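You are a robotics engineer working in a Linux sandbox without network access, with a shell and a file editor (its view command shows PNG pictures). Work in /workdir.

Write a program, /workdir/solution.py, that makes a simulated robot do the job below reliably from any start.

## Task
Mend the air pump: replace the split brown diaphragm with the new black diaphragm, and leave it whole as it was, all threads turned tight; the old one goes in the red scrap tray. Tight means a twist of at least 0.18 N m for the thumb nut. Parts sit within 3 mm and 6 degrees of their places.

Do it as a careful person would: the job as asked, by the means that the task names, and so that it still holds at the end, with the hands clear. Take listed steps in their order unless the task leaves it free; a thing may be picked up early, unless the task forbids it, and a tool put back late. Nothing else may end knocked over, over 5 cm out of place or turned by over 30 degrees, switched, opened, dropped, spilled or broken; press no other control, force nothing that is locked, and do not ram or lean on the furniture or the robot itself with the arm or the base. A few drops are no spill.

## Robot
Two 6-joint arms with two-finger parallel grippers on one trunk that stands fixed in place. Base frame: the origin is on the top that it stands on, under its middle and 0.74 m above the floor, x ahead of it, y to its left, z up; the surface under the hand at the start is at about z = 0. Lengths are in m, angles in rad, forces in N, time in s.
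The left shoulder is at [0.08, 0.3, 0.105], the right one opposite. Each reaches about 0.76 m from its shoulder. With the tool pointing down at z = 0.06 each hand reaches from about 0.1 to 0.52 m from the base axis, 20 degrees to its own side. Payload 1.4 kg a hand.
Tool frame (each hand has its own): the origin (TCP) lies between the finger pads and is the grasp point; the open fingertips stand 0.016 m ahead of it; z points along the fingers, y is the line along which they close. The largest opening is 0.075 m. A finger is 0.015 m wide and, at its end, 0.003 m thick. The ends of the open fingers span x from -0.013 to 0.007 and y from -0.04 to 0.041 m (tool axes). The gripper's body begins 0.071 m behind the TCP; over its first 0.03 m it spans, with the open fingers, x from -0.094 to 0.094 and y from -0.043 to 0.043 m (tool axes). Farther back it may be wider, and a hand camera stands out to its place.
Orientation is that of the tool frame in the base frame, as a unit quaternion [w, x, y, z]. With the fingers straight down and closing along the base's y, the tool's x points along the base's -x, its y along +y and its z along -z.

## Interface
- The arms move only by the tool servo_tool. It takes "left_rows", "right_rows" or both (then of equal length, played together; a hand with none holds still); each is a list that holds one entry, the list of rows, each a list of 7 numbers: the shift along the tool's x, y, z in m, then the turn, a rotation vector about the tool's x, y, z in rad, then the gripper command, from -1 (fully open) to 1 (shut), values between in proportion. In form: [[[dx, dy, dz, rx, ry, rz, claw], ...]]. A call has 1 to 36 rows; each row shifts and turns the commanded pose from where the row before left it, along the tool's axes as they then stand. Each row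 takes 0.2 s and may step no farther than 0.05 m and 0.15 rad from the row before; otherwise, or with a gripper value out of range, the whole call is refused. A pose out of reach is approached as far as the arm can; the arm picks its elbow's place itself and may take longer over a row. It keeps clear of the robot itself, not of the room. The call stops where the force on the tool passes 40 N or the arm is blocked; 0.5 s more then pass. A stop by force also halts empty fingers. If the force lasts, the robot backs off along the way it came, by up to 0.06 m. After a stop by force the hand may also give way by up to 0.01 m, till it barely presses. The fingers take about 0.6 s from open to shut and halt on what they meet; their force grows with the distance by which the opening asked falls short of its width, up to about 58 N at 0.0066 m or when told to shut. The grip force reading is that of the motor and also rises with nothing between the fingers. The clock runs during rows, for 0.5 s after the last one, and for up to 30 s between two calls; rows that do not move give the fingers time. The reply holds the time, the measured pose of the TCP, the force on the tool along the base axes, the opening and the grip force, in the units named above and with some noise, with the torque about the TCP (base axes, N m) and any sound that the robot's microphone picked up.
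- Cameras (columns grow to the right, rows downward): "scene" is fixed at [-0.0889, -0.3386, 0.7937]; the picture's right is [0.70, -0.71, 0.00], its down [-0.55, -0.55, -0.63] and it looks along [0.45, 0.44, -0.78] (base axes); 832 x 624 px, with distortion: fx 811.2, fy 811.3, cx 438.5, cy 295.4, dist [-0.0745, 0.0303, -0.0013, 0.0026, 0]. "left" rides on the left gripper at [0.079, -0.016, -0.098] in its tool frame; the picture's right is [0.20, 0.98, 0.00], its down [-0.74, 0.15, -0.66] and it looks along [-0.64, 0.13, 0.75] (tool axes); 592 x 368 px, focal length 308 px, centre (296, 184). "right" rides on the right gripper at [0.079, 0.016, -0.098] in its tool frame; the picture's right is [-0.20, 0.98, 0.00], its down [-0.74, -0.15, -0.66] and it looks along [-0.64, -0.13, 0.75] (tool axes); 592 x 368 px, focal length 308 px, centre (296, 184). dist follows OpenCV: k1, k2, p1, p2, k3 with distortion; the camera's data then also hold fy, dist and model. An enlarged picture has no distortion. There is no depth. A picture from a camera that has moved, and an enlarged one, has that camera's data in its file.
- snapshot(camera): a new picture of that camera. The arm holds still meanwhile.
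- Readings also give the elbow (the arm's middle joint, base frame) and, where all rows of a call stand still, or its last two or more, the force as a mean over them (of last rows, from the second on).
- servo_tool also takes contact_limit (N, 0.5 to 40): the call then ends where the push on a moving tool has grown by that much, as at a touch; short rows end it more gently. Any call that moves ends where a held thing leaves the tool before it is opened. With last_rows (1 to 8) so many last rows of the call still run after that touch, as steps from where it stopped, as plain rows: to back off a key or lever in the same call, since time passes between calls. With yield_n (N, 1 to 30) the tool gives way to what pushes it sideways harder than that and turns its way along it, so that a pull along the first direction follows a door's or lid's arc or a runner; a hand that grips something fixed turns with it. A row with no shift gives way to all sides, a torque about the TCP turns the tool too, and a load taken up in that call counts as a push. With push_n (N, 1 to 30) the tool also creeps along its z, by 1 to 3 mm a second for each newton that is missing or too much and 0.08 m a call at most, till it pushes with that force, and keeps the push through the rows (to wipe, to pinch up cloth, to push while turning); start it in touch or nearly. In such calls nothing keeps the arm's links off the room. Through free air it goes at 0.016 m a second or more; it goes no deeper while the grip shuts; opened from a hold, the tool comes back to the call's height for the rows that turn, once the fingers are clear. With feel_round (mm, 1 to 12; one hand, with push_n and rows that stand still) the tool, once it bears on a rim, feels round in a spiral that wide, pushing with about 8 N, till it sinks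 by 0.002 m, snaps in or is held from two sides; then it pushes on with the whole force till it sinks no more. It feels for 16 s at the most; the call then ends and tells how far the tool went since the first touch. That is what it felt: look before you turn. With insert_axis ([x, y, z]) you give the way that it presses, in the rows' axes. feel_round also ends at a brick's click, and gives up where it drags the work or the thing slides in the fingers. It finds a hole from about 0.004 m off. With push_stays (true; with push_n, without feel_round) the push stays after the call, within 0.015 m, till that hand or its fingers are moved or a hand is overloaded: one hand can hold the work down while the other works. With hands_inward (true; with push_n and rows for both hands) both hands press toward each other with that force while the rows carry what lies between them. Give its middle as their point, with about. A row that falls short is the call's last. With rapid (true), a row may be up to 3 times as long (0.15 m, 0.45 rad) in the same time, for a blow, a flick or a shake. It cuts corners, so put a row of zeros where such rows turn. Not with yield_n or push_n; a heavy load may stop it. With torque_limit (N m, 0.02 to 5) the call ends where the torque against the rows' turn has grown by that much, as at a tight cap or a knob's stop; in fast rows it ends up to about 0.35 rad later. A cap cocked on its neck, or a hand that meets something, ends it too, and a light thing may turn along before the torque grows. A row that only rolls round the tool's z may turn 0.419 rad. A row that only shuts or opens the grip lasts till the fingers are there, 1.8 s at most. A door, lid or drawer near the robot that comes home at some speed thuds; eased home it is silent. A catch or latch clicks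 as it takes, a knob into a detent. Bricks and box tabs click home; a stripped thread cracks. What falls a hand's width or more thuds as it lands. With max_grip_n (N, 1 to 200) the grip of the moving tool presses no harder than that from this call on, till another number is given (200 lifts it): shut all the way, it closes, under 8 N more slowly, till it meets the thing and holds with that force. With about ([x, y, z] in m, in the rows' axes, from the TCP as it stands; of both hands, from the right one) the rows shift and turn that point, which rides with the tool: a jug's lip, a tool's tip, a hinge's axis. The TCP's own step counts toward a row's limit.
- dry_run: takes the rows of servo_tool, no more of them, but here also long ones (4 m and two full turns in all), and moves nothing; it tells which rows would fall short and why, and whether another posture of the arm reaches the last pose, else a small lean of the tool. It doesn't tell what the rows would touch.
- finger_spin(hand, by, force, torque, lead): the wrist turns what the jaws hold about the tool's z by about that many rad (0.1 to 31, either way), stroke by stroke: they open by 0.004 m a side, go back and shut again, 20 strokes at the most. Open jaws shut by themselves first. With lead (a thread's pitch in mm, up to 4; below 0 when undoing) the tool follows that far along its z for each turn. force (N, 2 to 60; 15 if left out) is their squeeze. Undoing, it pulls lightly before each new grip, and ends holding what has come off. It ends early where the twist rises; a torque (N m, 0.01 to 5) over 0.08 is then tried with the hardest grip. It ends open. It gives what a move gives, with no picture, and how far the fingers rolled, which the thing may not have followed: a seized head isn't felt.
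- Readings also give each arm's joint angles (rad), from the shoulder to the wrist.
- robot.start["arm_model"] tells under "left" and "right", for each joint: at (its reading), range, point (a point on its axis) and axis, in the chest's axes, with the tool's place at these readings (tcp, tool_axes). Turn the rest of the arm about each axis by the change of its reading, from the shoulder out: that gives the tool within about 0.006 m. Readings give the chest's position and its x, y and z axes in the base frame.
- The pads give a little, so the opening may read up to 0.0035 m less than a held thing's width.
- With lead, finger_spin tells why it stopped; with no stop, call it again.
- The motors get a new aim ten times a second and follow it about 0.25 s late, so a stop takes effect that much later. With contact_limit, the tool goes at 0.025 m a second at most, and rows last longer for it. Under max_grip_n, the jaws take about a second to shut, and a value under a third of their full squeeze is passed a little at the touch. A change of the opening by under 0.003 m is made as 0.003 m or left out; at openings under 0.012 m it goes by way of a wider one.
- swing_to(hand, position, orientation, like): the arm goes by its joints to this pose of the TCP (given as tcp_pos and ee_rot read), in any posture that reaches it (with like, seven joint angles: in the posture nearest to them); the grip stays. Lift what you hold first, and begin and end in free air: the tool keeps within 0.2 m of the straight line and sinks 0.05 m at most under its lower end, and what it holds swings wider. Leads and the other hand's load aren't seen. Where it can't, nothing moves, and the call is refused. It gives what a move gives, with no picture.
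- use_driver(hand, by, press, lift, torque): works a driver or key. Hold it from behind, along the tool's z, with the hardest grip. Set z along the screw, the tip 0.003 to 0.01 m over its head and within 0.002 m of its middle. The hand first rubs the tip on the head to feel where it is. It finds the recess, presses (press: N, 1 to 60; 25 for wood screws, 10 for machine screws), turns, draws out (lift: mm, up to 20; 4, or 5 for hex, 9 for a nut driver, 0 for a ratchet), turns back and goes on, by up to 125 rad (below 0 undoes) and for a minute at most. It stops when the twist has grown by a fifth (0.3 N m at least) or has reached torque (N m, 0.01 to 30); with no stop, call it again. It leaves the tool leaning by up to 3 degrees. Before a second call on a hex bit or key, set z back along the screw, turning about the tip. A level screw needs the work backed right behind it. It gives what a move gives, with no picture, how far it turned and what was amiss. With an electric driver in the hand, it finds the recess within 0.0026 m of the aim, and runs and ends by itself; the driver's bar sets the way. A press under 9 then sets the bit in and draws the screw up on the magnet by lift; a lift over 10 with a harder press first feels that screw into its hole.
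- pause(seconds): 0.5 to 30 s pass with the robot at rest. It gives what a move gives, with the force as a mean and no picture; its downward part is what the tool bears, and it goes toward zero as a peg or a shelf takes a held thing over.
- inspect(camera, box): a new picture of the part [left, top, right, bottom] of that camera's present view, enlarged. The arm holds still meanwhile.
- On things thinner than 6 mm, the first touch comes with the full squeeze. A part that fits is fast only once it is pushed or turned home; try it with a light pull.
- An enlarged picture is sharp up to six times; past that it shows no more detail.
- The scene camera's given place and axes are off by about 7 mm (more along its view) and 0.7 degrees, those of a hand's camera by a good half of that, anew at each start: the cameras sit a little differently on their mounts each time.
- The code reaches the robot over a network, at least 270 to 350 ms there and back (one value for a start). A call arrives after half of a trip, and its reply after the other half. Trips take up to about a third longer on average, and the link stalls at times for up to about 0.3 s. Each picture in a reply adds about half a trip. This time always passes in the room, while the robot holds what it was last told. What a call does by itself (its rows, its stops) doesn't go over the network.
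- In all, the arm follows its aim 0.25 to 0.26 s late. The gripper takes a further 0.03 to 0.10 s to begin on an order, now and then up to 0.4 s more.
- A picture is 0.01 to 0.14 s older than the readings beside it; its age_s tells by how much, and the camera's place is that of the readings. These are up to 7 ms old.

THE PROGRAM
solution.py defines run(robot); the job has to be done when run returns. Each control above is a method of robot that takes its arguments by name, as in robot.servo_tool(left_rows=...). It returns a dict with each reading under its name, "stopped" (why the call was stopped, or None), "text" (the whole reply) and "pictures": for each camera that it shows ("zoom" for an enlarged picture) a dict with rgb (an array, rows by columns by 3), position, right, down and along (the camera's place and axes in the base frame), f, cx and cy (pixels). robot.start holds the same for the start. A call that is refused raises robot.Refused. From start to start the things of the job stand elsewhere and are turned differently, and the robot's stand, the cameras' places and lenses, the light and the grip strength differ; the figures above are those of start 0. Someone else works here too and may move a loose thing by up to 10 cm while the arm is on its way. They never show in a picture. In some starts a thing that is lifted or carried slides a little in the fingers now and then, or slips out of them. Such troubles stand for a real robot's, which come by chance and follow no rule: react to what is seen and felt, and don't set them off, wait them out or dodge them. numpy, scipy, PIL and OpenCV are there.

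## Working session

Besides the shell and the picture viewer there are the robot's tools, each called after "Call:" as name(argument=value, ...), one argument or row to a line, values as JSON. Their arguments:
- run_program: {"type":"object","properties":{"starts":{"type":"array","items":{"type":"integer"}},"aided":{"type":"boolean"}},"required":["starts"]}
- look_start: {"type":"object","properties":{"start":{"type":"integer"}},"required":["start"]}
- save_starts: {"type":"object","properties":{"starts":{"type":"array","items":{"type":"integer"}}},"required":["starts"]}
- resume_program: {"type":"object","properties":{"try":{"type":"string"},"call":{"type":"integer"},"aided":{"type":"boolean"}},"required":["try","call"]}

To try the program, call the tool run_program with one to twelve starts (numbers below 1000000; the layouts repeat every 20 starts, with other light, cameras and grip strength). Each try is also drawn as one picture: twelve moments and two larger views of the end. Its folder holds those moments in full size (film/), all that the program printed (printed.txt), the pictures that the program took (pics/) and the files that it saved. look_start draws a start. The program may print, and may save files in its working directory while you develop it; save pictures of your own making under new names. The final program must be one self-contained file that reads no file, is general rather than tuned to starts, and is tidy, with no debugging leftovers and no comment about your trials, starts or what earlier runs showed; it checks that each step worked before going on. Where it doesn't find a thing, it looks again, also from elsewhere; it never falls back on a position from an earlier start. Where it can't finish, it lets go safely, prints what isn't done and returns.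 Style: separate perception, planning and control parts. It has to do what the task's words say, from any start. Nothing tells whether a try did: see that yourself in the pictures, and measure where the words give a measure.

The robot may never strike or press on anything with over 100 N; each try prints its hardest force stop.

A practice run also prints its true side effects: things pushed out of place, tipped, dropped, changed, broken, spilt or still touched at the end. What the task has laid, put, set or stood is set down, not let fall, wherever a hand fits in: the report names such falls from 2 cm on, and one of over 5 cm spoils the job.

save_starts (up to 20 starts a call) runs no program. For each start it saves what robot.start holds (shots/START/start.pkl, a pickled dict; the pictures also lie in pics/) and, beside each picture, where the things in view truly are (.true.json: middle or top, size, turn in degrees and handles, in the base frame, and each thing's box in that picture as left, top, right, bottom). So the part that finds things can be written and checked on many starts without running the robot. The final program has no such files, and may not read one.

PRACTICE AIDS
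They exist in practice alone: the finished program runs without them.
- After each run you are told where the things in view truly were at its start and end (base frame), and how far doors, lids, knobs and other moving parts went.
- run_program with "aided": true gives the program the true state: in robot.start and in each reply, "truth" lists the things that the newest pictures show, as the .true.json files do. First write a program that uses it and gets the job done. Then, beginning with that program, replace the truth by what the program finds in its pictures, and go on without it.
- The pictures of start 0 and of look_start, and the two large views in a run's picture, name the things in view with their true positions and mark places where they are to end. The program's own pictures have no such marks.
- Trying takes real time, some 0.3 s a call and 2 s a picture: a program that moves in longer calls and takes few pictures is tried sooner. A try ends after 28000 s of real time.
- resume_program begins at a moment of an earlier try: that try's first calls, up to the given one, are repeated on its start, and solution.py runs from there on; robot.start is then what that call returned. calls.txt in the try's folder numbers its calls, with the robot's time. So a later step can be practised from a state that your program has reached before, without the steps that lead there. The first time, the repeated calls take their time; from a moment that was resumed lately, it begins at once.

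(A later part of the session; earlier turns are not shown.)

```bash
cd /workdir && cat src/30_parts.py src/32_find.py
```

```text
# ======================================================================================
# Perception: the parts, in millimetres, each with its origin under its middle
# ======================================================================================

BLACK = (-5.0, -0.95), (-0.15, 0.15), (-0.16, 0.22)
BLUE = (-3.0, -0.15), (-0.5, -0.08), (0.05, 0.45)
BRASS = (-2.6, 0.3), (0.05, 0.55), (-2.5, -0.55)
BROWN = (-3.0, -0.25), (0.19, 0.6), (-0.45, -0.03)
RED = (-2.4, 0.2), (0.45, 2.0), (-0.3, 0.25)
TAN = (-3.0, -0.3), (0.13, 0.48), (-0.62, -0.2)

BLOCK = [Box((-77.5, -27.7, 0), (77.5, 27.7, 21))]
STUDS = [Cylinder(x, 3, 22, 66) for x in (-66, 66)] + [Cylinder(x, 2, 67) for x in (-66, 66)]
STUD = [Cylinder(0, 3, 1, 8), Cylinder(0, 2, 9)]
WORKS = [Cylinder(-44, 6, 22, 38), Cylinder(-44, 2.7, 38, 48), Box((22, -19, 22), (52, 19, 30)),
         Box((27, -10, 30), (47, 10, 34))]
BOSS = [Cylinder(-12, 10.5, 22, 29.5), Cylinder(-12, 9.1, 31)]
CUP = [Cylinder(0, 13.9, 0, 12), Cylinder(0, 10.5, 0), Cylinder(0, 2.5, 14, 25), Cylinder(0, 1.5, 26)]
BAR = [Box((-50, -9, 0), (30, 9, 8)), Cylinder(-41, 3.3, 8), Cylinder(-9, 3.3, 8)]
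MAGNET = [Box((30, -9, 0), (50, 9, 9))]
HOOD = [Box((-77.7, -27.9, 0), (77.7, 27.9, 35.6)), Cylinder(-66, 3.7, 36), Cylinder(66, 3.7, 36)]
KNOB = [Cylinder(0, 7.5, 0, 5), Cylinder(0, 12.4, 5, 16), Cylinder(0, 3.1, 16)]
WALL = [Box((41.5, -44, 0), (44, 44, 21), sharp=False), Wire(np.array([[(44, -34, 21), (44, 34, 21)]]) * MM)]
DISH = sum((placed(WALL, flat(yaw=k * np.pi / 2)) for k in range(4)), [Box((-42, -42, 0), (42, 42, 4), sharp=False)])


@dataclass(eq=False)
class Kind:
    """How a part looks and how it is handled."""
    patches: dict  # its shapes by colour; the first colour is the one that is searched for
    period: float  # the turn after which it looks the same again; 0 if it is round
    tilts: tuple = (0,)  # at which it may lie
    pinch: tuple = (0, 0, 0)  # the point between the pads
    width: float = 0
    grip: float = 0
    entry: float = 0  # the height over its seat at which its holes meet their pins
    rise: float = 0  # the height over its seat at which it is clear of the pump
    slants: tuple = ((0, 0),)  # the rolls and pitches, in degrees, at which it may be propped on something
    spares: tuple = ()  # other points, as x and z in millimetres, at which it can be pinched where room is short
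    tipping: float = 0  # the tilt from which a round part still settles on its base
    fallen: float = 0  # the tilt at which it comes to lie otherwise

    @cached_property
    def footprint(self):
        return np.unique(edge_points(sum(self.patches.values(), []), 0.012).round(3) * [1, 1, 0], axis=0)


NUT = Kind({BRASS: KNOB}, 0, (0, 46 * DEG, 90 * DEG, np.pi), (0, 0, 10.5 * MM), 25 * MM, 30, 9 * MM, 22 * MM,
           spares=((0, 4), (0, 7)), tipping=28 * DEG, fallen=90 * DEG)
COVER = Kind({BROWN: HOOD}, np.pi, (0,), (0, 0, 20 * MM), 56 * MM, 20, 12 * MM, 54 * MM,
             ((0, 0), (0, 18), (0, -18), (25, 0), (-25, 0), (55, 0), (-55, 0), (90, 0)), ((0, 31), (30, 24), (-30, 24)))
LEVER = Kind({BLACK: MAGNET, None: BAR}, 2 * np.pi, (0,), (15 * MM, 0, 4 * MM), 18 * MM, 20, 11 * MM, 35 * MM,
             ((0, 0), (0, 14), (0, -14), (0, 30), (0, -30)), ((-2, 4), (36, 4), (-22, 4)))
NEW = Kind({BLACK: CUP}, 0, (0, 28 * DEG, 90 * DEG, 131 * DEG), (0, 0, 6 * MM), 28 * MM, 15, 9 * MM, 35 * MM,
           spares=((0, 2), (0, -1)), tipping=64 * DEG, fallen=131 * DEG)
OLD = replace(NEW, patches={TAN: CUP})
TRAY = Kind({RED: DISH}, np.pi / 2)
CHASSIS = Kind({BLUE: BLOCK}, 2 * np.pi)


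class Part:
    """A thing that lies at a pose, sits on the pump, or is in a hand.

    `seat` is its place on the pump and `sits` where it is there, both in the pump's frame. A part is `lost` while its
    pose is only a guess, and `astray` from when it gets lost till it is set down again.
    """

    def __init__(self, name, kind, seat=None, sits=False):
        self.name, self.kind, self.seat = name, kind, seat
        self.pose, self.sits, self.lost, self.astray = None, seat if sits else None, not sits, False

    @property
    def patches(self):
        return self.kind.patches

    @property
    def shapes(self):
        return [shape for shapes in self.kind.patches.values() for shape in shapes]

    @property
    def period(self):
        return self.kind.period

    def place(self, pose):
        """Takes a new pose, or among those that look the same the one that is turned least from the last."""
        if self.period and self.pose is not None:
            pose = pose @ flat(yaw=-self.period * np.round(wrap(yaw_of(pose) - yaw_of(self.pose)) / self.period))
        self.pose, self.sits, self.lost = pose, None, False

    def resting(self, tilt=0.0):
        """Its pose when it lies over the origin."""
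        pose = frame(rot([0, tilt, 0]))
        return raised(pose, -apply(pose, edge_points(self.shapes))[:, 2].min())


class Bench:
    """What is known of the board and the things on it."""

    def __init__(self):
        self.board = None
        self.nuts = [Part(f"thumb nut {k}", NUT, flat(x * MM, 0, 58 * MM), sits=True) for k, x in ((1, -66), (2, 66))]
        self.cover = Part("cover", COVER, flat(z=22 * MM), sits=True)
        self.lever = Part("lever", LEVER, flat(-3 * MM, 0, 38 * MM), sits=True)
        self.old = Part("old diaphragm", OLD, flat(-12 * MM, 0, 22 * MM), sits=True)
        self.new = Part("new diaphragm", NEW, self.old.seat)
        self.tray = Part("scrap tray", TRAY)
        self.pump = Pump(self)
        self.parts = [self.pump, self.tray, *self.nuts, self.cover, self.lever, self.old, self.new]

    def pose_of(self, part):
        return part.pose if part.sits is None else self.pump.pose @ part.sits

    def loose(self, *left_out):
        """The other things whose places are known; what sits on the pump counts with it."""
        return [part for part in self.parts if part not in left_out and part.sits is None and not part.lost]

    def things(self, *left_out):
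        return [placed(part.shapes_without(left_out) if part is self.pump else part.shapes, part.pose)
                for part in self.loose(*left_out)]

    def others(self, *left_out):
        return [shape for shapes in self.things(*left_out) for shape in shapes]

    def twins(self, part):
        """The shapes that have a part's colour but belong to other things."""
        known = self.loose(part) + self.pump.members([part]) * (not self.pump.lost and part is not self.pump)
        return [shape for other in known for colour in set(other.kind.patches) & set(part.patches) - {None}
                for shape in placed(other.kind.patches[colour], self.pose_of(other))]

    def levels(self, points, *left_out):
        """The heights of what lies under these points."""
        eye = points.mean(0) + 20 * UP
        first = hits(eye, points * [1, 1, 0] - eye, placed(BOARD, self.board) + self.others(*left_out))
        return eye[2] * (1 - np.minimum(first, 1))


class Pump(Part):
    """The chassis with whatever sits on it; the nuts, which go up and down, do not count as its edges."""

    def __init__(self, bench):
        super().__init__("pump", CHASSIS)
        self.bench = bench

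    @property
    def closed(self):
        return self.bench.cover.sits is not None

    @property
    def patches(self):
        return {BROWN: placed(HOOD, self.bench.cover.sits)} if self.closed else self.kind.patches

    @property
    def period(self):
        return np.pi if self.closed else self.kind.period

    @property
    def shapes(self):
        return self.shapes_without(())

    def place(self, pose):
        """Where it turns out that its coil is at the other end, the outer parts keep their places in the room."""
        before = self.pose
        super().place(pose)
        if before is not None and self.pose[:3, 0] @ before[:3, 0] < 0:
            for part in (*self.bench.nuts, self.bench.cover):
                part.seat = flat(yaw=np.pi) @ part.seat

    def members(self, left_out):
        """The parts on the pump that are not hidden under the cover."""
        bench = self.bench
        inner = [bench.lever, bench.old, bench.new] if not self.closed or bench.cover in left_out else []
        return [part for part in (*bench.nuts, bench.cover, *inner) if part.sits is not None and part not in left_out]

    def shapes_without(self, left_out):
        members, shapes = self.members(left_out), BLOCK + STUDS
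        if self.bench.cover not in members:
            shapes = shapes + WORKS + (BOSS if self.bench.old.sits is None and self.bench.new.sits is None else [])
        return shapes + [shape for part in members for shape in placed(part.shapes, part.sits, part.kind is not NUT)]


# ======================================================================================
# Perception: finding the parts
# ======================================================================================

TOES = 0.115  # how far ahead the robot's feet reach
LEAFLET = 0.2  # how far behind the board's middle the leaflet, with its pictures of the parts, begins at the latest


class Likeness:
    """Tells how well a part's colour fills its outline at a pose, and ends there."""
    SAMPLES = np.mgrid[0:1:26j, 0:1:26j].reshape(2, -1).T

    def __init__(self, views, part, bench=None):
        self.views, self.part, self.shapes = views, part, part.shapes
        self.others, twins = (bench.others(part), bench.twins(part)) if bench else ([], [])
        self.colour, self.patch = next(iter(part.patches.items()))
        self.points = edge_points(self.patch, 12 * MM)
        self.middle = (self.points.min(0) + self.points.max(0)) / 2 if part.period else np.array(part.kind.pinch)
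        self.taken = [view.mask(clouds(self.others)) for view in views]
        self.explained = [cv2.dilate(view.mask(clouds(twins)), np.ones((7, 7), np.uint8)) for view in views]

    def in_view(self, pose, view, taken, explained):
        uv, camera = view.project(apply(pose, self.points)), inv(pose) @ view.pose
        pad = 0.2 * np.ptp(uv, axis=0).min() + 1
        uv = uv.min(0) - pad + self.SAMPLES * (np.ptp(uv, axis=0) + 2 * pad)
        rays = view.rays(uv) @ camera[:3, :3].T
        depths = hits(camera[:3, 3], rays, self.patch)
        inside = np.isfinite(depths) & (depths < hits(camera[:3, 3], rays, self.shapes) + 1e-6)
        coloured, shown = sample(view.match(self.colour), uv), view.shows(uv, 0) & (sample(explained, uv) == 0)
        if self.colour == BLACK and (shown & inside).any() and (shown & ~inside).any():
            shades = sample(view.tones, uv)[:, 0]
            dark = np.percentile(shades[shown & inside], 65)
            step = max(np.percentile(shades[shown & ~inside], 35) - dark, 0.4)
            coloured = coloured * np.clip(2 - 3 * (shades - dark) / step, 0, 1)
        shown &= (sample(taken, uv) == 0) | inside & (coloured > 0.5)
        area = max((shown & inside).sum(), 1)
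        fill, spill = coloured[shown & inside].sum() / area, coloured[shown & ~inside].sum() / area
        return fill / (1 + 1.4 * spill), (shown & inside).sum() / max(inside.sum(), 1)

    def __call__(self, pose):
        """The likeness, and the share of the part that shows in each view."""
        results = [self.in_view(pose, *view) for view in zip(self.views, self.taken, self.explained)]
        likeness, shown = np.array(results).T
        return likeness @ shown / max(shown.sum(), 1e-6), shown

    def score(self, pose):
        likeness, shown = self(pose)
        return likeness * min(1, 0.4 + shown.mean())

    def climb(self, pose, axes):
        """The pose nearby that is most alike, after shifts along and turns about these of the six axes."""
        best, extent = self.score(pose), np.ptp(self.points, axis=0).max()
        axes = [axis for axis in axes if axis < 3 or None not in self.part.patches]
        for size, axis, sign in product(np.array([4, 4, 2, 2, 1, 1]) * extent / 30, axes, (-1, 1)):
            step = np.eye(3)[axis % 3] * sign * size
            trial = (flat(*step) if axis < 3 else about(apply(pose, self.middle), step * 2 / extent)) @ pose
            score = self.score(trial)
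            if score > best:
                pose, best = trial, score
        return pose


def snapped(judge, poses):
    """The poses, each slid over the top to where its outline best meets edges in the views; the best first."""
    shifts, found = np.mgrid[-9:9:13j, -9:9:13j, :1].reshape(3, -1).T * MM, []
    grains = [view.grain(max(1, 1 * MM * view.f / norm(view.eye - poses[0][:3, 3]))) for view in judge.views]
    for pose in poses:
        total, count, middle = np.zeros(len(shifts)), 20, apply(pose, judge.middle)
        for view, grain in zip(judge.views, grains):
            points, uv, normals = (rows[::2] for rows in outline(view, judge.shapes, pose, judge.others))
            moves = view.project(apply(pose, points) + shifts[:, None])
            doubled = np.c_[normals[:, 0] ** 2 - normals[:, 1] ** 2, 2 * normals.prod(1)]
            total += ((sample(grain, moves) * doubled).sum(2) * view.shows(moves)).sum(1)
            count += len(points)
        found.append((total.max() / count, flat(*shifts[total.argmax()]) @ pose))
    return [pose for _, pose in sorted(found, key=lambda entry: -entry[0]) if not is_buried(judge, pose)]


def twisted(part, pose):
    """The pose, turned a little either way about the vertical if that makes a difference."""
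    return [about(pose[:3, 3], UP * yaw * DEG) @ pose for yaw in (range(-6, 7, 2) if part.period else [0])]


class Sighting:
    """A part's pose, fitted to views from a guess, and how much speaks for it."""
    FLAT = 3 * MM, 3 * MM, 0, 0, 0, 0.04
    FREE = 3 * MM, 3 * MM, 3 * MM, 0.12, 0.12, 0.12

    def __init__(self, judge, guess, spread=FLAT, start=None):
        fit = Fit(judge.views, judge.shapes, guess, spread, judge.others, start, level=spread is self.FLAT)
        self.pose, self.support, self.found = fit.pose, fit.support, fit.found
        self.likeness, shown = judge(fit.pose)
        self.shown = shown.mean()
        self.score = (self.likeness + self.support) * min(1, 0.4 + self.shown)
        alike = self.likeness > 0.4 and self.support > 0.25 and self.likeness + self.support > 0.9 and self.found > 10
        self.good = alike or self.support > 0.6 and self.support * self.found > 55


def best_of(sightings):
    return max((sighting for sighting in sightings if sighting and sighting.good), key=lambda s: s.score, default=None)


def blobs(judge, board):
    """The middles of the patches in the first view that have a part's colour and size and lie on or near the board."""
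    view, found, middles = judge.views[0], [], []
    mask = (view.match(judge.colour) > 0.5) & (view.covered == 0) & (judge.explained[0] == 0)
    for shade in np.arange(-0.9, -2.8, -0.3) if judge.colour == BLACK else [np.inf]:
        darker = (mask & (view.tones[..., 0] < view.grey[0] + shade)).astype(np.uint8)
        darker = cv2.morphologyEx(darker, cv2.MORPH_OPEN, np.ones((3, 3)))
        _, _, stats, centres = cv2.connectedComponentsWithStats(darker)
        for area, centre in zip(stats[1:, cv2.CC_STAT_AREA], centres[1:]):
            spot = view.on_plane(centre, BOARD_TOP + judge.middle[2])
            share = area / (np.ptp(judge.points, axis=0)[:2].prod() * (view.f / norm(spot - view.eye)) ** 2)
            near = spot[0] > TOES and beyond_rim(board, spot) < 0.15 and apply(inv(board), spot)[1] < LEAFLET
            if near and 0.12 < share < 4:
                found.append((abs(np.log(share)) + sample(judge.taken[0], centre[None])[0], np.sqrt(area), centre))
    for _, size, centre in sorted(found, key=lambda entry: entry[0]):
        if all(norm(centre - other) > size / 3 for other in middles):
            middles.append(centre)
    return middles[:8]


def turns(part, tilt):
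    if part.period:
        return np.arange(0, part.period, 15 * DEG)
    return np.arange(24) * 15 * DEG if 0 < tilt < np.pi else [0.0]


def centred(judge, pose, point):
    return flat(*point - apply(pose, judge.middle)) @ pose


def lying_poses(judge, bench, pixel):
    """The poses at which a part could lie on something level, with its colour at this pixel of the first view."""
    part, heights = judge.part, np.arange(70) * MM
    for tilt in part.kind.tilts:
        lying = part.resting(tilt)
        spots = np.array([judge.views[0].on_plane(pixel, height + apply(lying, judge.middle)[2]) for height in heights])
        levels = bench.levels(spots, part)
        for spot in spots[np.abs(levels - heights) < 0.5 * MM]:
            yield from (centred(judge, flat(yaw=yaw) @ lying, spot) for yaw in turns(part, tilt))


def propped_poses(judge, pixel, pose):
    """The poses of a part at any slant, at the height where the views agree best on what is at this pixel."""
    part = judge.part
    spots = [judge.views[0].on_plane(pixel, height) for height in np.arange(8, 100, 6) * MM]
    spot = max(spots, key=lambda spot: judge.score(centred(judge, pose, spot)))
    for tilt, (roll, pitch) in product(part.kind.tilts, part.kind.slants):
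        slanted = frame(rot([0, tilt + pitch * DEG, 0]) @ rot([roll * DEG, 0, 0]))
        yield from (centred(judge, flat(yaw=yaw) @ slanted, spot) for yaw in turns(part, tilt))


def depths_of(judge, pose):
    """How deep the points of the part, at this pose, lie in the other things; below 0 outside them."""
    points = apply(pose, edge_points(judge.shapes))
    depths = [(shape.offsets - points @ shape.normals.T).min(1) for shape in judge.others if shape.normals is not None]
    return np.max(depths + [np.minimum(BOARD_TOP - points[:, 2], 0)], 0)


def is_buried(judge, pose):
    return (depths_of(judge, pose) > 3 * MM).mean() > 0.1


def is_afloat(judge, pose):
    return depths_of(judge, pose).max() < -7 * MM


def likeliest(judge, poses, count):
    """The best of the poses, with scores; by its edges too for a part that is not coloured all over."""
    def promise(pose):
        if None in judge.part.patches:
            fit = Fit(judge.views[:2], judge.shapes, pose, [2 * MM] * 2 + [0] * 3 + [0.1], reaches=(4, 2, 1))
            return judge.score(pose) / 2 + fit.support * min(1, fit.count / 30)
        return judge.score(pose)

    ranked = sorted(((promise(pose), pose) for pose in poses), key=lambda entry: -entry[0])
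    return list(islice((entry for entry in ranked if not is_buried(judge, entry[1])), count))


def leads(view, part, bench):
    """The points at which a part may be, to judge by one view, with scores."""
    judge = Likeness([view], part, bench)
    found = [entry for pixel in blobs(judge, bench.board)
             for entry in likeliest(judge, lying_poses(judge, bench, pixel), 1)]
    return [(score - 2 * beyond_rim(bench.board, pose[:3, 3]), apply(pose, part.kind.pinch))
            for score, pose in found if score > 0.3]


def search(views, part, bench):
    """The best sighting of a part in the first view, judged by all views, if it is a convincing one."""
    judge, starts = Likeness(views, part, bench), []
    ranked = [(likeliest(judge, lying_poses(judge, bench, pixel), 4), pixel) for pixel in blobs(judge, bench.board)]
    for lying, pixel in sorted((entry for entry in ranked if entry[0]), key=lambda entry: -entry[0][0][0])[:2]:
        if part.period:
            poses = [near for _, pose in lying for near in twisted(part, judge.climb(pose, (0, 1, 5)))]
        else:
            poses = list(lying_poses(judge, bench, pixel))
        starts += [(pose, False) for pose in snapped(judge, poses)[:6]]
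        if part.seat is not None:
            propped = likeliest(judge, propped_poses(judge, pixel, lying[0][1]), 3)
            starts += [(judge.climb(pose, range(6)), True) for _, pose in propped]
    if part.seat is not None and not bench.pump.lost:
        starts.append((raised(bench.pump.pose @ part.seat, 3 * MM), True))
    sightings = []
    for pose, propped in starts:
        slanted = propped or abs(np.sin(tilt_of(pose))) > 0.1
        sighting = Sighting(judge, pose, Sighting.FREE if slanted else Sighting.FLAT)
        sighting.score -= 0.1 * propped + (0.6 * sighting.support if part.kind is NUT else 0)
        convincing = sighting.likeness > 0.5 and sighting.support > 0.4 and sighting.shown > 0.5
        if convincing and not is_buried(judge, sighting.pose) and not is_afloat(judge, sighting.pose):
            sightings.append(sighting)
    return best_of(sightings)


def sight_again(views, part, bench):
    """A sighting of a loose part, or of the pump, about where it was."""
    judge = Likeness(views, part, bench)
    sightings = [Sighting(judge, part.pose)]
    if sightings[0].support < 0.65:
        sightings += [Sighting(judge, pose) for pose in snapped(judge, twisted(part, part.pose))[:2]]
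    return best_of(sightings)


def sight_seated(views, part, bench):
    """The best sighting of a part on its pins, at any height."""
    guess, judge = raised(bench.pump.pose @ part.seat, 3 * MM), Likeness(views, part, bench)
    play, swing = (0.7 * MM, (0.01, 0.07, 0.015)) if part.period else (0.5 * MM, (0.02, 0.02, 0))
    spread = play, play, 8 * MM, *swing
    return best_of(Sighting(judge, guess, spread, raised(guess, dz * MM)) for dz in (-3, 0.5, 4, 8))


def sight_held(views, part, tool, grasp, gap, slipped):
    """A sighting of a held part, whose pose is that of the tool moved by as much as the part has slid."""
    squash = np.diag([1, gap / part.kind.width if gap < 0.88 * part.kind.width else 1, 1, 1])
    held = copy(part)
    patches = {colour: placed(shapes, squash @ grasp) for colour, shapes in part.patches.items()}
    held.kind = replace(part.kind, patches=patches)
    judge = Likeness(views, held)
    if not slipped:
        return Sighting(judge, tool, (0.5 * MM, 0.7 * MM, 2 * MM, 0.01, 0.02, 0.015))
    along, swing = (3 * MM, 0.15) if part.period else (0.3 * MM, 0.03)
    starts = [moved(tool, np.array([0, 0, z * MM, 0, k * swing, 0]))
              for z, k in ((4, 0), (8, 0), (-4, 0), (2, 1), (2, -1))]
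    return max((Sighting(judge, tool, (along, 0.7 * MM, 6 * MM, 0.01, swing, 0.015), start) for start in starts),
               key=lambda sighting: sighting.score)


def sight_stud(views, nut, bench):
    """The nut's seat on the pump, from its stud, beside which the cover has some play."""
    seat = bench.pump.pose @ nut.seat
    fit = Fit(views, STUD, seat, [1 * MM] * 2 + [0] * 4, placed(nut.shapes, nut.pose), reaches=(8, 6, 4, 3, 2, 1.5, 1))
    return inv(bench.pump.pose) @ fit.pose if fit.support > 0.3 and fit.found > 10 else nut.seat


def pump_stays_down(view, bench, part, rise):
    """Whether the pump stands as it did, rather than tipping over an edge after a part that has been lifted."""
    def support(tip):
        return Fit([view], bench.pump.shapes, bench.pump.pose @ tip, [1 * MM] * 2 + [0] * 3 + [0.005],
                   placed(part.shapes, part.pose)).support

    edges = np.array([(78, 0, 0), (-78, 0, 0), (0, 28, 0), (0, -28, 0)]) * MM
    tips = [about(edge, np.cross(UP, edge) * rise / (edge @ (edge - part.seat[:3, 3]))) for edge in edges]
    return support(np.eye(4)) > min(0.55, max(support(tip) for tip in tips))


def intruder(view, patch, bench, load):
    """A loose part that turns out to lie on a patch of the board which was thought to be bare."""
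    bare = (view.mask([patch]) > 0) & (view.mask(clouds(bench.others())) == 0) & (view.covered == 0)
    for part in bench.loose(load):
        if bare.sum() > 50 and view.match(next(iter(part.patches)))[bare].mean() > 0.1:
            for score, point in leads(view, part, bench):
                near = norm(point - patch.mean(0)) < 0.1 and point[2] < 0.035
                if score > 0.7 and near and norm(point - part.pose[:3, 3]) > 0.03:
                    return part
    return None


def is_on_pins(part, sits):
    """Whether a part, at this pose in the pump's frame, has its holes over its pins."""
    off = difference(part.seat, sits)
    straight = tilt_of(sits) < 10 * DEG and (not part.period or abs(off[5]) < 4 * DEG)
    return straight and norm(off[:2]) < 3 * MM and off[2] < part.kind.entry - 1.5 * MM


def is_seated(part):
    return part.sits is not None and is_on_pins(part, part.sits) and abs(lift_of(part)) < 3 * MM


def lift_of(part):
    """How far above its seat a part sits."""
    return part.sits[2, 3] - part.seat[2, 3]


def touches_something(bench, part):
    outline = apply(part.pose, edge_points(part.shapes))
    around = np.vstack([outline + 3 * MM * spoke for spoke in Cylinder.spokes(np.arange(4) * np.pi / 2)])
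    return bench.levels(around, part).max() > BOARD_TOP + 2 * MM


def lies_in_tray(bench, part):
    middle = apply(inv(bench.tray.pose) @ part.pose, part.kind.pinch)
    return np.abs(middle[:2]).max() < 0.035 and middle[2] < 0.022
```

```bash
cd /workdir && cat src/50_hand.py src/40_kin.py; cat dev/drop.py; cat tr.sh st.sh res.sh build.sh
```

```text
# ======================================================================================
# Control: one hand
# ======================================================================================

class Hand(Arm):
    """Moves one hand by true poses, and looks with its camera."""

    def __init__(self, robot, side):
        super().__init__(side, robot.start)
        self.robot, self.reply = robot, robot.start
        self.claw, self.aim, self.heard = -1.0, None, ""
        self.given_mount, self.looks = inv(self.read) @ View(robot.start["pictures"][side]).given, 1
        self.mount, self.mounted, self.calibrated, self.grey = self.given_mount, False, False, np.float32([4.9, 0, 0])
        self.load, self.grasp, self.first_grasp, self.partner = None, None, None, None

    def reading(self, name):
        return np.array(self.reply[f"{self.side}_{name}"])

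    @property
    def read(self):
        w, x, y, z = self.reading("ee_rot")
        return frame(Rotation.from_quat([x, y, z, w]).as_matrix(), self.reading("tcp_pos"))

    @property
    def pose(self):
        return self.error.true(self.read)

    @property
    def gap(self):
        return float(self.reading("finger_gap"))

    @property
    def empty(self):
        return gripper(self.side, int(self.gap / MM))

    @property
    def body(self):
        return Solid(self.empty.shapes + placed(self.load.shapes, self.grasp)) if self.load else self.empty

    def mask(self, view, margin):
        """The pixels of this hand's view that the two grippers cover."""
        other = placed(self.partner.empty.shapes, self.partner.pose)
        return finger_mask(view, self.gap, margin) | view.mask(clouds(other))

    def picture(self):
        """A picture that is posed by the arm's model."""
        view = View(self.robot.snapshot(camera=self.side)["pictures"][self.side])
        self.looks += 1
        scatter = difference(self.given_mount, inv(self.read) @ view.given)
        self.given_mount = nudged(self.given_mount, np.clip(scatter, -0.002, 0.002) / min(self.looks, 20))
        read = view.given @ inv(self.given_mount)
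        view.pose, view.mount, view.gap = self.error.true(read) @ self.mount, self.mount, self.gap
        doubt = self.error.doubt(read) + np.diag([1.5 * MM] * 3 + [0.008] * 3) ** 2
        view.doubt = carried(doubt, view.eye - view.tool[:3, 3])
        view.covered = self.mask(view, 3)
        return view

    def learn(self, view):
        doubt = carried(view.doubt, view.tool[:3, 3] - view.eye)
        self.error.learn(view.given @ inv(self.given_mount), view.tool, doubt)
        self.base = self.error.base()

    def measure_mount(self):
        """Finds how the camera truly sits from pictures of the fingers; returns whether they showed well enough."""
        views = []
        for gap in (20 * MM, 45 * MM, OPEN):
            self.open(gap)
            views.append(self.picture())
        mount, support = fit_mount(views, self.given_mount)
        self.mounted = support > 0.4
        self.mount = mount if self.mounted else self.mount
        return self.mounted

    def look(self, board):
        """A picture whose pose is taken from the grid where that shows; the arm's model learns from it."""
        view = self.picture()
        if register(view, board) and self.aim is None:
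            self.learn(view)
        self.grey = view.balance(board, self.grey)
        if self.load:
            self.load.pose = view.tool @ self.grasp
        return view

    def close_up(self, view, points):
        """An enlarged picture of what lies round these points, posed like the view just taken."""
        uv = view.project(points)
        half = np.clip(0.65 * (np.ptp(uv, axis=0) / view.size).max(), 0.12, 0.5) * view.size
        middle = np.clip((uv.min(0) + uv.max(0)) / 2, half, view.size - half)
        box = [int(value) for value in np.r_[middle - half, middle + half]]
        zoom = View(self.robot.inspect(camera=self.side, box=box)["pictures"]["zoom"])
        zoom.pose, zoom.grey = view.pose @ inv(view.given) @ zoom.given, view.grey
        zoom.mount = inv(view.tool) @ zoom.pose
        zoom.covered = self.mask(zoom, int(2 * zoom.f / view.f))
        return zoom

    def rows(self, reads, start=None, limits=(0.045, 0.14)):
        """Rows through poses as they read."""
        rows, here = [], self.read if start is None else start
        for read in reads:
            for pose in between(here, read, *limits):
                step = inv(here) @ pose
                rows.append([float(value) for value in (*step[:3, 3], *rotvec(step[:3, :3]), self.claw)])
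                here = pose
        return rows

    def rows_along(self, legs, start=None):
        """Rows through legs of true poses, with a halt between the legs."""
        here, rows = self.read if start is None else start, []
        for leg in legs:
            reads = [self.error.read(pose) for pose in leg]
            rows += self.still(bool(rows)) + self.rows(reads, here)
            here = reads[-1]
        return rows

    def way_to(self, tool):
        """Long rows, for a dry run, that swing over a pose and come down to it."""
        swing = self.swing(self.pose, raised(tool, 0.05))
        poses = [swing[int(k)] for k in np.linspace(0, len(swing) - 1, 9)[1:]] + between(swing[-1], tool, 0.02, 1)
        return self.rows([self.error.read(pose) for pose in poses], limits=(1, 3))

    def is_barred_from(self, tool):
        """Asks the robot whether it would keep the hand from a pose, so as to stay clear of its own body."""
        return "robot's body" in self.robot.dry_run(**{f"{self.side}_rows": [self.way_to(tool)]})["text"]

    def still(self, count=1):
        return [[0.0] * 6 + [float(self.claw)]] * count

    def send(self, rows, **options):
        """Plays rows; returns why they were stopped, if they were."""
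        for first in range(0, len(rows), 36):
            self.reply = self.robot.servo_tool(**{f"{self.side}_rows": [rows[first:first + 36]]}, **options)
            for sound in re.findall(r"heard:.*\b(pop|snap)\b", self.reply["text"]):
                self.heard = self.partner.heard = sound
            if self.load and (self.gap < 6 * MM or "left the tool" in (self.reply["stopped"] or "")):
                raise Lost(self.load, f"has slipped out of the {self.side} hand")
            if self.reply["stopped"]:
                return self.reply["stopped"]
        return None

    def follow(self, legs, tolerance=5 * MM):
        """Goes along legs of poses, corrects what is left beyond the tolerance and makes sure of being there."""
        target = legs[-1][-1]
        for _ in range(4):
            stopped = self.send(self.rows_along(legs))
            off = difference(self.pose, target)
            left = max(norm(off[:3]), 0.05 * norm(off[3:]))
            blocked = stopped or left > 0.06 or left > 0.025 and norm(self.reading("ft_force")) > 10
            if blocked or left < tolerance:
                break
            legs = [between(self.pose, target, 0.01, 0.1)]
        if blocked or left > tolerance + 3 * MM:
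            self.mishaps.append(target)
            raise Trouble(f"the {self.side} hand does not get to its place ({stopped or 'it falls short'})")

    def move(self, target, tolerance=5 * MM, step=0.012):
        self.follow([between(self.pose, target, step, 0.1)], tolerance)

    def sink(self, depth, step=4 * MM):
        """Goes straight down, whether or not something stops the hand on the way."""
        self.send(self.rows_along([between(self.pose, raised(self.pose, -depth), step, 0.1)]))

    def turn(self, pivot, angle, rise=0.0, **options):
        """Turns about the vertical through a point in one quick stroke; returns why that was stopped, if it was."""
        start, shares = self.pose, np.linspace(0, 1, int(abs(angle) / (17 * DEG)) + 2)[1:]
        reads = [self.error.read(raised(about(pivot, UP * angle * share) @ start, rise * share)) for share in shares]
        return self.send(self.rows(reads, limits=(0.1, 0.4)), rapid=True, **options)

    def exert(self, force=ZERO, point=ZERO, at=None):
        """Loads the joints so that the tool, held where it is or at a read pose, exerts this force at a point."""
        aim = self.kinematics.loaded(self.read if at is None else at, force, point)
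        start, self.aim = self.read if self.aim is None else self.aim, aim
        return self.send(self.rows([aim], start, (8 * MM, 0.05)) + self.still(2))

    def relax(self):
        if self.aim is not None:
            self.exert()
            self.aim = None

    def open(self, gap):
        self.claw, self.load = 1 - 2 * min(gap, OPEN) / OPEN, None
        self.send(self.still())

    def shut(self, force):
        self.claw = 1.0
        self.send(self.still(), max_grip_n=force)

# ======================================================================================
# Planning: the arm's kinematics and how far its true pose lies from its readings
# ======================================================================================

WRIST = np.array([-0.044, 0, -0.1])  # a point on the axis about which the hand rolls, in the tool's frame


class Kinematics:
    """A yaw joint, three parallel pitch joints, and a wrist whose last two axes meet."""
    MARGINS = np.array([0.05, 0.05, 0.10, 0.10, 0.10, 0.06])
    STIFFNESS = np.array([80.0, 80, 80, 10, 10, 10])

    def __init__(self, model, chest):
        self.used = [i for i, axis in enumerate(model["axis"]) if any(axis)]
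        self.at = np.array(model["at"])[self.used]
        self.axes = np.array([unit(model["axis"][i]) for i in self.used]) @ chest[:3, :3].T
        self.points = apply(chest, np.array(model["point"])[self.used])
        self.low, self.high = np.array(model["range"])[self.used].T
        u, _, vt = np.linalg.svd(np.array(model["tool_axes"]).T)
        self.tool = chest @ frame(u @ vt, model["tcp"])
        a, p = self.axes, self.points
        self.wrist = p[5] + a[5] * ((p[4] - p[5]) @ a[5])
        self.wrist_in_tool = apply(inv(self.tool), self.wrist)
        self.base = p[0]

    def chain(self, q):
        """Joint axes, points on them and the tool's pose."""
        T, axes, points = np.eye(4), [], []
        for axis, point, angle in zip(self.axes, self.points, q - self.at):
            axes.append(T[:3, :3] @ axis)
            points.append(apply(T, point))
            T = T @ about(point, axis * angle)
        return np.array(axes), np.array(points), T @ self.tool

    def forward(self, q):
        return self.chain(q)[2]

    def inverse(self, T):
        """Joint angles with the elbow up, and the least room that a joint has left (below 0: out of reach)."""
        a, p = self.axes, self.points
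        normal, d = a[1], np.zeros(6)
        d[0] = angle_about(a[0], self.wrist - p[0], apply(T, self.wrist_in_tool) - p[0])
        T = about(p[0], -a[0] * d[0]) @ T
        turn = T[:3, :3] @ self.tool[:3, :3].T
        roll_axis = turn @ a[5]
        d[4] = ((np.arcsin(np.clip(roll_axis @ normal, -1, 1)) - np.arcsin(a[5] @ normal))
                * np.sign(np.cross(a[4], a[5]) @ normal))
        pitch = angle_about(normal, rot(a[4] * d[4]) @ a[5], roll_axis)
        d[5] = rotvec(rot(-a[4] * d[4]) @ rot(-normal * pitch) @ turn) @ a[5]
        reach = apply(T, self.wrist_in_tool) + rot(normal * pitch) @ (p[3] - self.wrist) - p[1]
        upper, fore = p[2] - p[1], p[3] - p[2]
        cosine = (reach @ reach - upper @ upper - fore @ fore) / (2 * norm(upper) * norm(fore))
        bent = angle_about(normal, upper, fore)
        d[2] = np.sign(bent) * np.arccos(np.clip(cosine, -1, 1)) - bent
        d[1] = angle_about(normal, upper + rot(normal * d[2]) @ fore, reach)
        d[3] = pitch - d[1] - d[2]
        q = self.at + d
        q[5] = wrap(q[5])
        room = (np.minimum(q - self.low, self.high - q) - self.MARGINS).min()
        return q, min(room, 3 * (0.97 - cosine))

    def loaded(self, T, force, point):
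        """The aim at which the soft joints, with the tool held at T, exert a force at a point."""
        q = self.inverse(T)[0]
        axes, points, _ = self.chain(q)
        return self.forward(q + np.cross(axes, apply(T, point) - points) @ force / self.STIFFNESS)


class PoseError:
    """Learns, from looks at the grid, the twist between the tool's read pose and its true one.

    A Kalman filter over joint offsets, joint sag and small offsets at the base and at the tool;
    what the last look leaves unexplained is applied near the pose where it was taken.
    """
    MEAN = np.r_[0, -0.007, 0.01, 0.015, 0, 0, -0.02, -0.035, -0.05, np.zeros(12)]
    SPREAD = np.r_[[0.025] * 6, [0.02] * 3, [0.016] * 2, 0.003, [0.007] * 2, 0.03, [0.001] * 3, [0.006] * 3]
    SCATTER = np.r_[[0.6 * MM] * 3, [0.003] * 3]
    CENTRE = np.array([0.3, 0, 0])

    def __init__(self, kinematics):
        self.kinematics = kinematics
        self.state, self.covariance = self.MEAN.copy(), np.diag(self.SPREAD ** 2)
        self.last = None

    def terms(self, read):
        axes, points, _ = self.kinematics.chain(self.kinematics.inverse(read)[0])
        tcp, R = read[:3, 3], read[:3, :3]
        joints = np.r_[np.cross(axes, tcp - points).T, axes.T]
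        levers = np.cross(axes, apply(read, WRIST) - points)[:, 2]
        return np.c_[joints, (joints * levers)[:, 1:4], lever_to(tcp - self.CENTRE), np.kron(np.eye(2), R)]

    def base(self):
        """Where the arm's foot seems to stand, to judge by the wrist's true place near it."""
        near = pointing_down(self.kinematics.base + [0.14, 0, 0], 0)
        return (self.kinematics.base + apply(self.true(near), WRIST) - apply(near, WRIST)) * [1, 1, 0]

    def twist(self, read):
        twist = self.terms(read) @ self.state
        if self.last is not None:
            apart = difference(self.last[0], read)
            twist += self.last[1] * np.exp(-(norm(apart[:3]) / 0.12) ** 2 - (norm(apart[3:]) / 0.9) ** 2)
        return twist

    def true(self, read):
        return nudged(read, self.twist(read))

    def read(self, true):
        read = true
        for _ in range(2):
            read = nudged(true, -self.twist(read))
        return read

    def doubt(self, read):
        A = self.terms(read)
        return A @ self.covariance @ A.T + np.diag(self.SCATTER ** 2)

    def learn(self, read, true, covariance):
        A, twist = self.terms(read), difference(read, true)
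        gain = self.covariance @ A.T @ inv(self.doubt(read) + covariance)
        self.state = self.state + gain @ (twist - A @ self.state)
        self.covariance = self.covariance - gain @ A @ self.covariance
        self.last = read, twist - A @ self.state


class Arm:
    """One arm's model, in terms of the tool's true pose."""

    def __init__(self, side, start):
        self.side = side
        chest = frame(np.array(start["chest axes"]).T, start["chest position"])
        self.kinematics = Kinematics(start["arm_model"][side], chest)
        self.error = PoseError(self.kinematics)
        self.base, self.mount, self.mishaps = self.kinematics.base * [1, 1, 0], np.eye(4), []

    def azimuth(self, point):
        return np.arctan2(point[1] - self.base[1], point[0] - self.base[0])

    def room(self, pose):
        return self.kinematics.inverse(self.error.read(pose))[1]

    def swing(self, start, goal):
        """Poses from start to goal with the joints turning evenly."""
        a, b = (self.kinematics.inverse(self.error.read(pose))[0] for pose in (start, goal))
        count = int(np.abs(b - a).max() / 0.1) + 1
        return [self.error.true(self.kinematics.forward(a + (b - a) * k / count)) for k in range(1, count)] + [goal]
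# stress test: lets go of loads at random moments of a carry
_send=Hand.send; G.drops=0; G.rng=None
def send(h,rows,**o):
    way=sum(norm(r[:3]) for r in rows)
    if h.load and h.aim is None and not o and G.drops<3 and way>.02 and G.rng.uniform()<.9*way*(1.5 if h.load.kind is NUT else 1):
        k=int(G.rng.integers(min(len(rows),32))); claw=1-2*min(h.load.kind.width+.012,OPEN)/OPEN; G.drops+=1
        rows=rows[:k]+[r[:6]+[claw] for r in (rows[k:k+3]+h.still(3))[:3]]
        h.reply=h.robot.servo_tool(**{f'{h.side}_rows':[rows]}); say('!!! DROP',h.load.name,ps(h.pose@h.grasp))
        _send(h,h.still()); raise Lost(h.load,'dropped')
    return _send(h,rows,**o)
Hand.send=send
def run(robot):
    G.rng=np.random.default_rng(int(robot.start['pictures']['left']['rgb'].sum())); main(robot)
#!/bin/bash
# tr.sh run-prefix [from-call [to-call]] : trace without servo lines unless V=1
d=$(ls -d /workdir/runs/${1}* | tail -1); echo $d
awk -v a=${2:-0} -v b=${3:-99999} '($1+0>=a && $1+0<=b) || $1!~/^[0-9]/' $d/trace.txt | { if [ -z "$V" ]; then grep -v '^ *[0-9]* *> '; else cat; fi; } | { if [ -z "$L" ]; then grep -v '^ *[0-9]* *look [lr][a-z]*  '; else cat; fi; } | sed 's/\([^ ]\)  */\1 /g; s/\[ /[/g; s/ \]/]/g' | cut -c1-${W:-170}
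#!/bin/bash
# st.sh RUN : trouble summary of all starts in a run (S=1: with steps)
for d in /workdir/runs/${1}*; do echo "## $(basename $d) $(grep -c '=== STEP' $d/trace.txt) steps"; 
awk -v S=$S '/=== STEP/{st=$0; sub(/ \|.*/,"",st); sub(/=== STEP /,"#",st); if(S)print st} /!!!|CRASH|=== END|Error|Refused/{ s=st; sub(/^ *[0-9]+ +/,"",s); if(/=== END/||S)print; else print $0" <"s">" }' $d/trace.txt | sed 's/  */ /g; s/!!! Trouble: //; s/ the / /g' | cut -c1-${W:-150} | head -${N:-14}; done
#!/bin/bash
# res.sh RUN_startS STEP [stop] : build a dev solution resuming at that checkpoint; prints the call number
cd /workdir; d=$(ls -d /workdir/runs/${1}* | tail -1)
echo "def run(robot): main(robot,resume='$d/step$2.ck',stop=${3:-99})" > dev/r.py; ./build.sh dev/r.py $4
echo $(basename $d) call $(grep "=== STEP $2 " $d/trace.txt | head -1 | awk '{print $1}')
#!/bin/bash
# ./build.sh            -> final solution.py from src/
# ./build.sh dev/x.py.. -> src + dev extras
cd /workdir
if [ $# -eq 0 ]; then cat src/*.py > solution.py; else cat src/*.py dev/80_dev.py "$@" > solution.py; fi
python3 -c "import ast;ast.parse(open('solution.py').read())" && wc -l solution.py
```

```bash
cd /workdir && ./tr.sh 061_start73 335 680 | grep -v leads | cut -c1-210 | awk 'NR<=60 || /DROP|Trouble|#|slipped|moved|not /' | head -120; ls runs/061_start73 runs/061_start73/film
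```

```text
/workdir/runs/061_start73
 337 confirm pump L0.84 S0.95 n278 v0.33 (226.7,54.0,9.0) y69.9 t0.0 d [-0.2 0.2 0.]
 337 seated thumb nut 2 L0.96 S0.72 n119 [-0.3 0.2 5.4 -0.3 -0.3 0.]
 340 lift_nut left thumb nut 2
 342 held thumb nut 2 gap24.8 [0.7 0. 20.1] L0.76 S0.69 n37 [-0.1 0.1 0.6 0.3] | slip L0.77 S0.77 n41 [-0. 0.2 0.8 0.9]
 342 pump_stays_down thumb nut 2 0.009000 -> True 
 343 = -> True 
 343 park thumb nut 2
 343 reach_for left -> reach c0.3 (308.6,278.4,9.0) y-61.1 t0.0 tool[-61.1 -0.4 0.] 
 343 set_down left reach c0.3 (308.6,278.4,9.0) y-61.1 t0.0 tool[-61.1 -0.4 0.] 0.025
 344 !!! DROP thumb nut 2 (308.7,276.5,67.7) y-60.7 t0.8
 345 !!! Trouble: the thumb nut 2 has slipped out of the left hand.
 345 === STEP 9 find the thumb nut 2 | real 919s cpu 90s sim 690s
 345 make_safe 
 348 examine thumb nut 2 [312. 284. 15.]
 354 search thumb nut 2 -> L0.61 S0.64 n227 v1.00 (308.9,279.1,9.0) y0.0 t0.0 [1.6s]
 354 === STEP 10 take off the cover | real 957s cpu 98s sim 712s
 354 park cover
 355 plan cover -> transfer left c2.1 reach c0.0 (226.7,54.0,31.0) y69.9 t0.0 tool[-110.1 -0. -0.] 
 355 pick cover transfer left c2.1 reach c0.0 (226.7,54.0,31.0) y69.9 t0.0 tool[-110.1 -0. -0.]
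 355 approach left cover (226.7,54.0,60.0) y69.9 t180.0
 358 confirm pump L0.98 S0.83 n127 v0.75 (226.8,53.6,9.0) y70.2 t0.0 d [0.1 -0.5 0.3]
 358 seated cover L0.99 S0.92 n123 [-0.1 0. 0.6 -0.1 -0.6 0.]
 360 confirm pump L0.96 S0.84 n145 v0.75 (226.9,53.6,9.0) y70.2 t0.0 d [0.1 0.1 0.]
 360 seated cover L0.97 S0.92 n146 [-0. 0.1 0.6 -0. -0.3 0.]
 362 confirm pump L0.96 S0.83 n169 v0.81 (227.2,54.1,9.0) y70.2 t0.0 d [0.2 0.5 -0.1]
 362 seated cover L0.98 S0.93 n158 [-0.2 0.2 0.7 0.1 -0.2 0.]
 366 held cover gap55.8 [0.5 0. 25.4] L0.89 S0.94 n148 [0.1 -0. 0.1 -0.2] | slip L0.89 S0.94 n148 [-0.6 -0. 0.3 -0.1]
 366 reach_for left -> reach c2.1 (419.2,306.2,9.0) y88.9 t0.0 tool[-91.2 0.4 -0.1] 
 366 set_down left reach c2.1 (419.2,306.2,9.0) y88.9 t0.0 tool[-91.2 0.4 -0.1] 0.025
 369 !!! Trouble: the new diaphragm has moved.
 369 === STEP 11 find the new diaphragm | real 993s cpu 102s sim 737s
 369 make_safe 
 370 !!! DROP cover (346.1,207.2,106.6) y51.4 t0.8
 371 !!! Trouble: the cover has slipped out of the left hand.
 371 === STEP 12 find the cover | real 1007s cpu 104s sim 749s
 371 make_safe 
 411 examine cover [401. 246. 29.]
 419 search cover -> None [2.1s]
 419 search cover -> None [2.5s]
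 419 examine cover [399. 212. 29.]
 425 search cover -> None [2.0s]
 425 search cover -> None [2.2s]
 425 examine cover [435. 288. 29.]
 433 search cover -> L0.57 S0.78 n264 v0.71 (419.3,245.7,9.0) y67.2 t0.0 [1.1s]
 433 === STEP 13 find the new diaphragm | real 1259s cpu 151s sim 966s
 433 examine new diaphragm [249. 227. 15.]
 439 search new diaphragm -> L0.87 S0.70 n290 v0.99 (249.5,226.1,9.0) y0.0 t0.0 [3.9s]
 439 === STEP 14 take off the lever | real 1296s cpu 166s sim 987s
 439 look_inside 
 443 confirm pump L0.69 S0.68 n737 v0.98 (227.2,53.8,9.0) y-109.9 t0.0 d [0. -0. -0.]
 443 seated lever L0.95 S0.85 n256 [-0.2 -0.1 -0.1 -0. 4. 0.]
 443 park lever
 444 plan lever -> transfer left c0.6 reach c0.2 (228.2,56.8,46.9) y-109.9 t4.0 tool[-109.9 4. -0.] 
 444 pick lever transfer left c0.6 reach c0.2 (228.2,56.8,46.9) y-109.9 t4.0 tool[-109.9 4. -0.]
 444 approach left lever (222.7,41.6,63.8) y70.1 t176.0
 447 confirm pump L0.66 S0.76 n300 v0.47 (227.2,53.8,9.0) y-110.0 t0.0 d [-0. 0.1 -0.1]
 447 seated lever L0.96 S0.91 n150 [-0.1 -0.1 0. 0.1 5. 0.1]
 450 confirm pump L0.66 S0.76 n321 v0.49 (227.1,53.8,9.0) y-109.9 t0.0 d [-0. 0. 0.]
 450 seated lever L0.99 S0.91 n181 [-0.1 -0. 0.3 0.2 4.7 0.1]
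 504 !!! DROP old diaphragm (241.4,-114.3,78.8) y43.7 t0.3
 505 !!! Trouble: the old diaphragm has slipped out of the left hand.
 655 !!! Trouble: the thumb nut 1 is not to be seen where it was.
runs/061_start73:
calls.txt
events.pkl
film
film.png
pics
printed.txt
solution.py
step0.ck
step1.ck
step10.ck
step11.ck
step12.ck
step13.ck
step14.ck
step15.ck
step16.ck
step17.ck
step18.ck
step19.ck
step2.ck
step20.ck
step21.ck
step22.ck
step23.ck
step24.ck
step25.ck
step26.ck
step27.ck
step28.ck
step29.ck
step3.ck
step30.ck
step31.ck
step4.ck
step5.ck
step6.ck
step7.ck
step8.ck
step9.ck
trace.txt

runs/061_start73/film:
00_0s.png
01_89s.png
02_285s.png
03_552s.png
04_953s.png
05_1453s.png
06_2003s.png
07_3054s.png
08_3586s.png
09_4184s.png
10_5177s.png
11_5773s.png
```

```bash
cd /workdir && ./tr.sh 061_start73 640 810 | cut -c1-190 | head -60; echo ...;  ./tr.sh 061_start73 1900 9999 | grep -v leads | cut -c1-190 | tail -20; cat runs/061_start73/printed.txt | tail -8
```

```text
/workdir/runs/061_start73
 642 held cover gap55.8 [0.1 0.1 28.9] L0.61 S0.41 n67 [0. 0.6 0.3 -0.6] | slip L0.60 S0.58 n88 [0.2 -0.5 1.1 -8.3]
 644 held cover gap55.8 [-4. -0.4 29.7] L0.56 S0.43 n67 [0.1 0.6 0.8 -0.1] | slip L0.59 S0.48 n73 [-2.3 -0.5 10. -0.7]
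 644 = -> (227.3,54.1,31.0) y70.2 t0.0 [3.2s]
 645 let_go left cover
 650 confirm pump L0.75 S0.50 n163 v0.79 (225.4,54.8,9.0) y-109.0 t0.0 d [-1.9 0.8 0.7]
 650 seated cover L0.79 S0.76 n223 [0.3 -0.6 -1.3 0.2 4.2 -0.7]
 650 === STEP 21 screw on and tighten the thumb nut 1 | real 1847s cpu 214s sim 1388s
 650 start_nut thumb nut 1
 650 fetch thumb nut 1
 651 plan thumb nut 1 -> transfer left c0.0 reach c0.0 (333.7,188.5,9.0) y88.9 t0.0 tool[88.9 -0. 0.] 
 651 pick thumb nut 1 transfer left c0.0 reach c0.0 (333.7,188.5,9.0) y88.9 t0.0 tool[88.9 -0. 0.]
 651 approach left thumb nut 1 (333.7,188.5,28.5) y-91.1 t180.0
 655 confirm thumb nut 1 L0.00 S0.05 n3 v1.00 BAD (332.4,189.1,9.0) y-61.1 t0.0 d [-1.3 0.6 0.]
 655 !!! Trouble: the thumb nut 1 is not to be seen where it was.
 655 === STEP 22 find the thumb nut 1 | real 1876s cpu 215s sim 1401s
 655 make_safe 
 659 leads thumb nut 1 @ 659 [(0.88, 293, 294, 21), (0.01, 332, 555, 13)] [0.2s]
 659 examine thumb nut 1 [293. 294. 21.]
 665 search thumb nut 1 -> None 
 665 search thumb nut 1 -> None 
 665 leads thumb nut 1 @ 661 [(0.32, 321, 194, 22)] [0.1s]
 665 leads thumb nut 1 @ 664 [(0.91, 333, 188, 21)] [0.1s]
 665 examine thumb nut 1 [333. 188. 21.]
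 671 search thumb nut 1 -> None 
 671 search thumb nut 1 -> None 
 671 leads thumb nut 1 @ 667 [(0.8, 293, 295, 21)] [0.1s]
 671 leads thumb nut 1 @ 670 [] [0.0s]
 671 examine thumb nut 1 [293. 295. 21.]
 677 search thumb nut 1 -> None 
 677 search thumb nut 1 -> None 
 677 leads thumb nut 1 @ 673 [(0.34, 322, 193, 22)] [0.1s]
 677 leads thumb nut 1 @ 676 [] [0.0s]
 679 leads thumb nut 1 @ 679 [] [0.0s]
 681 leads thumb nut 1 @ 681 [(0.59, 296, 298, 21)] [0.1s]
 683 leads thumb nut 1 @ 683 [] [0.0s]
 685 leads thumb nut 1 @ 685 [(0.89, 336, 183, 15), (0.39, 295, 299, 21)] [0.1s]
 685 examine thumb nut 1 [336. 183. 15.]
 691 search thumb nut 1 -> None 
 691 search thumb nut 1 -> None 
 691 leads thumb nut 1 @ 687 [(0.77, 293, 294, 21)] [0.1s]
 691 leads thumb nut 1 @ 690 [(0.87, 292, 294, 21)] [0.1s]
 694 leads thumb nut 1 @ 694 [(0.71, 288, 293, 22)] [0.1s]
 696 leads thumb nut 1 @ 696 [(0.89, 336, 193, 15)] [0.1s]
 698 leads thumb nut 1 @ 698 [] [0.0s]
 700 leads thumb nut 1 @ 700 [] [0.0s]
 702 leads thumb nut 1 @ 702 [] [0.0s]
 704 leads thumb nut 1 @ 704 [(0.8, 337, 182, 15), (0.24, 348, 467, 13)] [0.1s]
 707 leads thumb nut 1 @ 707 [(0.22, 288, 520, 13)] [0.1s]
 709 leads thumb nut 1 @ 709 [(0.84, 329, 186, 22), (0.56, 288, 292, 21)] [0.1s]
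 711 leads thumb nut 1 @ 711 [] [0.0s]
 714 leads thumb nut 1 @ 714 [] [0.1s]
 716 leads thumb nut 1 @ 716 [] [0.0s]
 718 leads thumb nut 1 @ 718 [] [0.0s]
 720 leads thumb nut 1 @ 720 [] [0.0s]
 720 examine thumb nut 1 [292. 294. 21.]
 728 search thumb nut 1 -> None 
 728 search thumb nut 1 -> None 
 728 leads thumb nut 1 @ 724 [(0.35, 324, 195, 21)] [0.1s]
 728 leads thumb nut 1 @ 727 [] [0.0s]
...
2062 search thumb nut 1 -> None 
2062 search thumb nut 1 -> None 
2062 examine thumb nut 1 [393. 491. 13.]
2068 search thumb nut 1 -> None 
2068 search thumb nut 1 -> None 
2068 examine thumb nut 1 [391. 542. 13.]
2074 search thumb nut 1 -> None 
2074 search thumb nut 1 -> None 
2074 examine thumb nut 1 [309. 447. 13.]
2080 search thumb nut 1 -> None 
2080 search thumb nut 1 -> None 
2080 examine thumb nut 1 [332. 555. 13.]
2086 search thumb nut 1 -> None 
2086 search thumb nut 1 -> None 
2086 examine thumb nut 1 [289. 552. 13.]
2092 search thumb nut 1 -> None 
2092 search thumb nut 1 -> None 
2092 !!! Trouble: the thumb nut 1 cannot be found.
2092 make_safe 
2093 === END UNDONE find the thumb nut 1 real 7832s cpu 1192s sim 5772s
```

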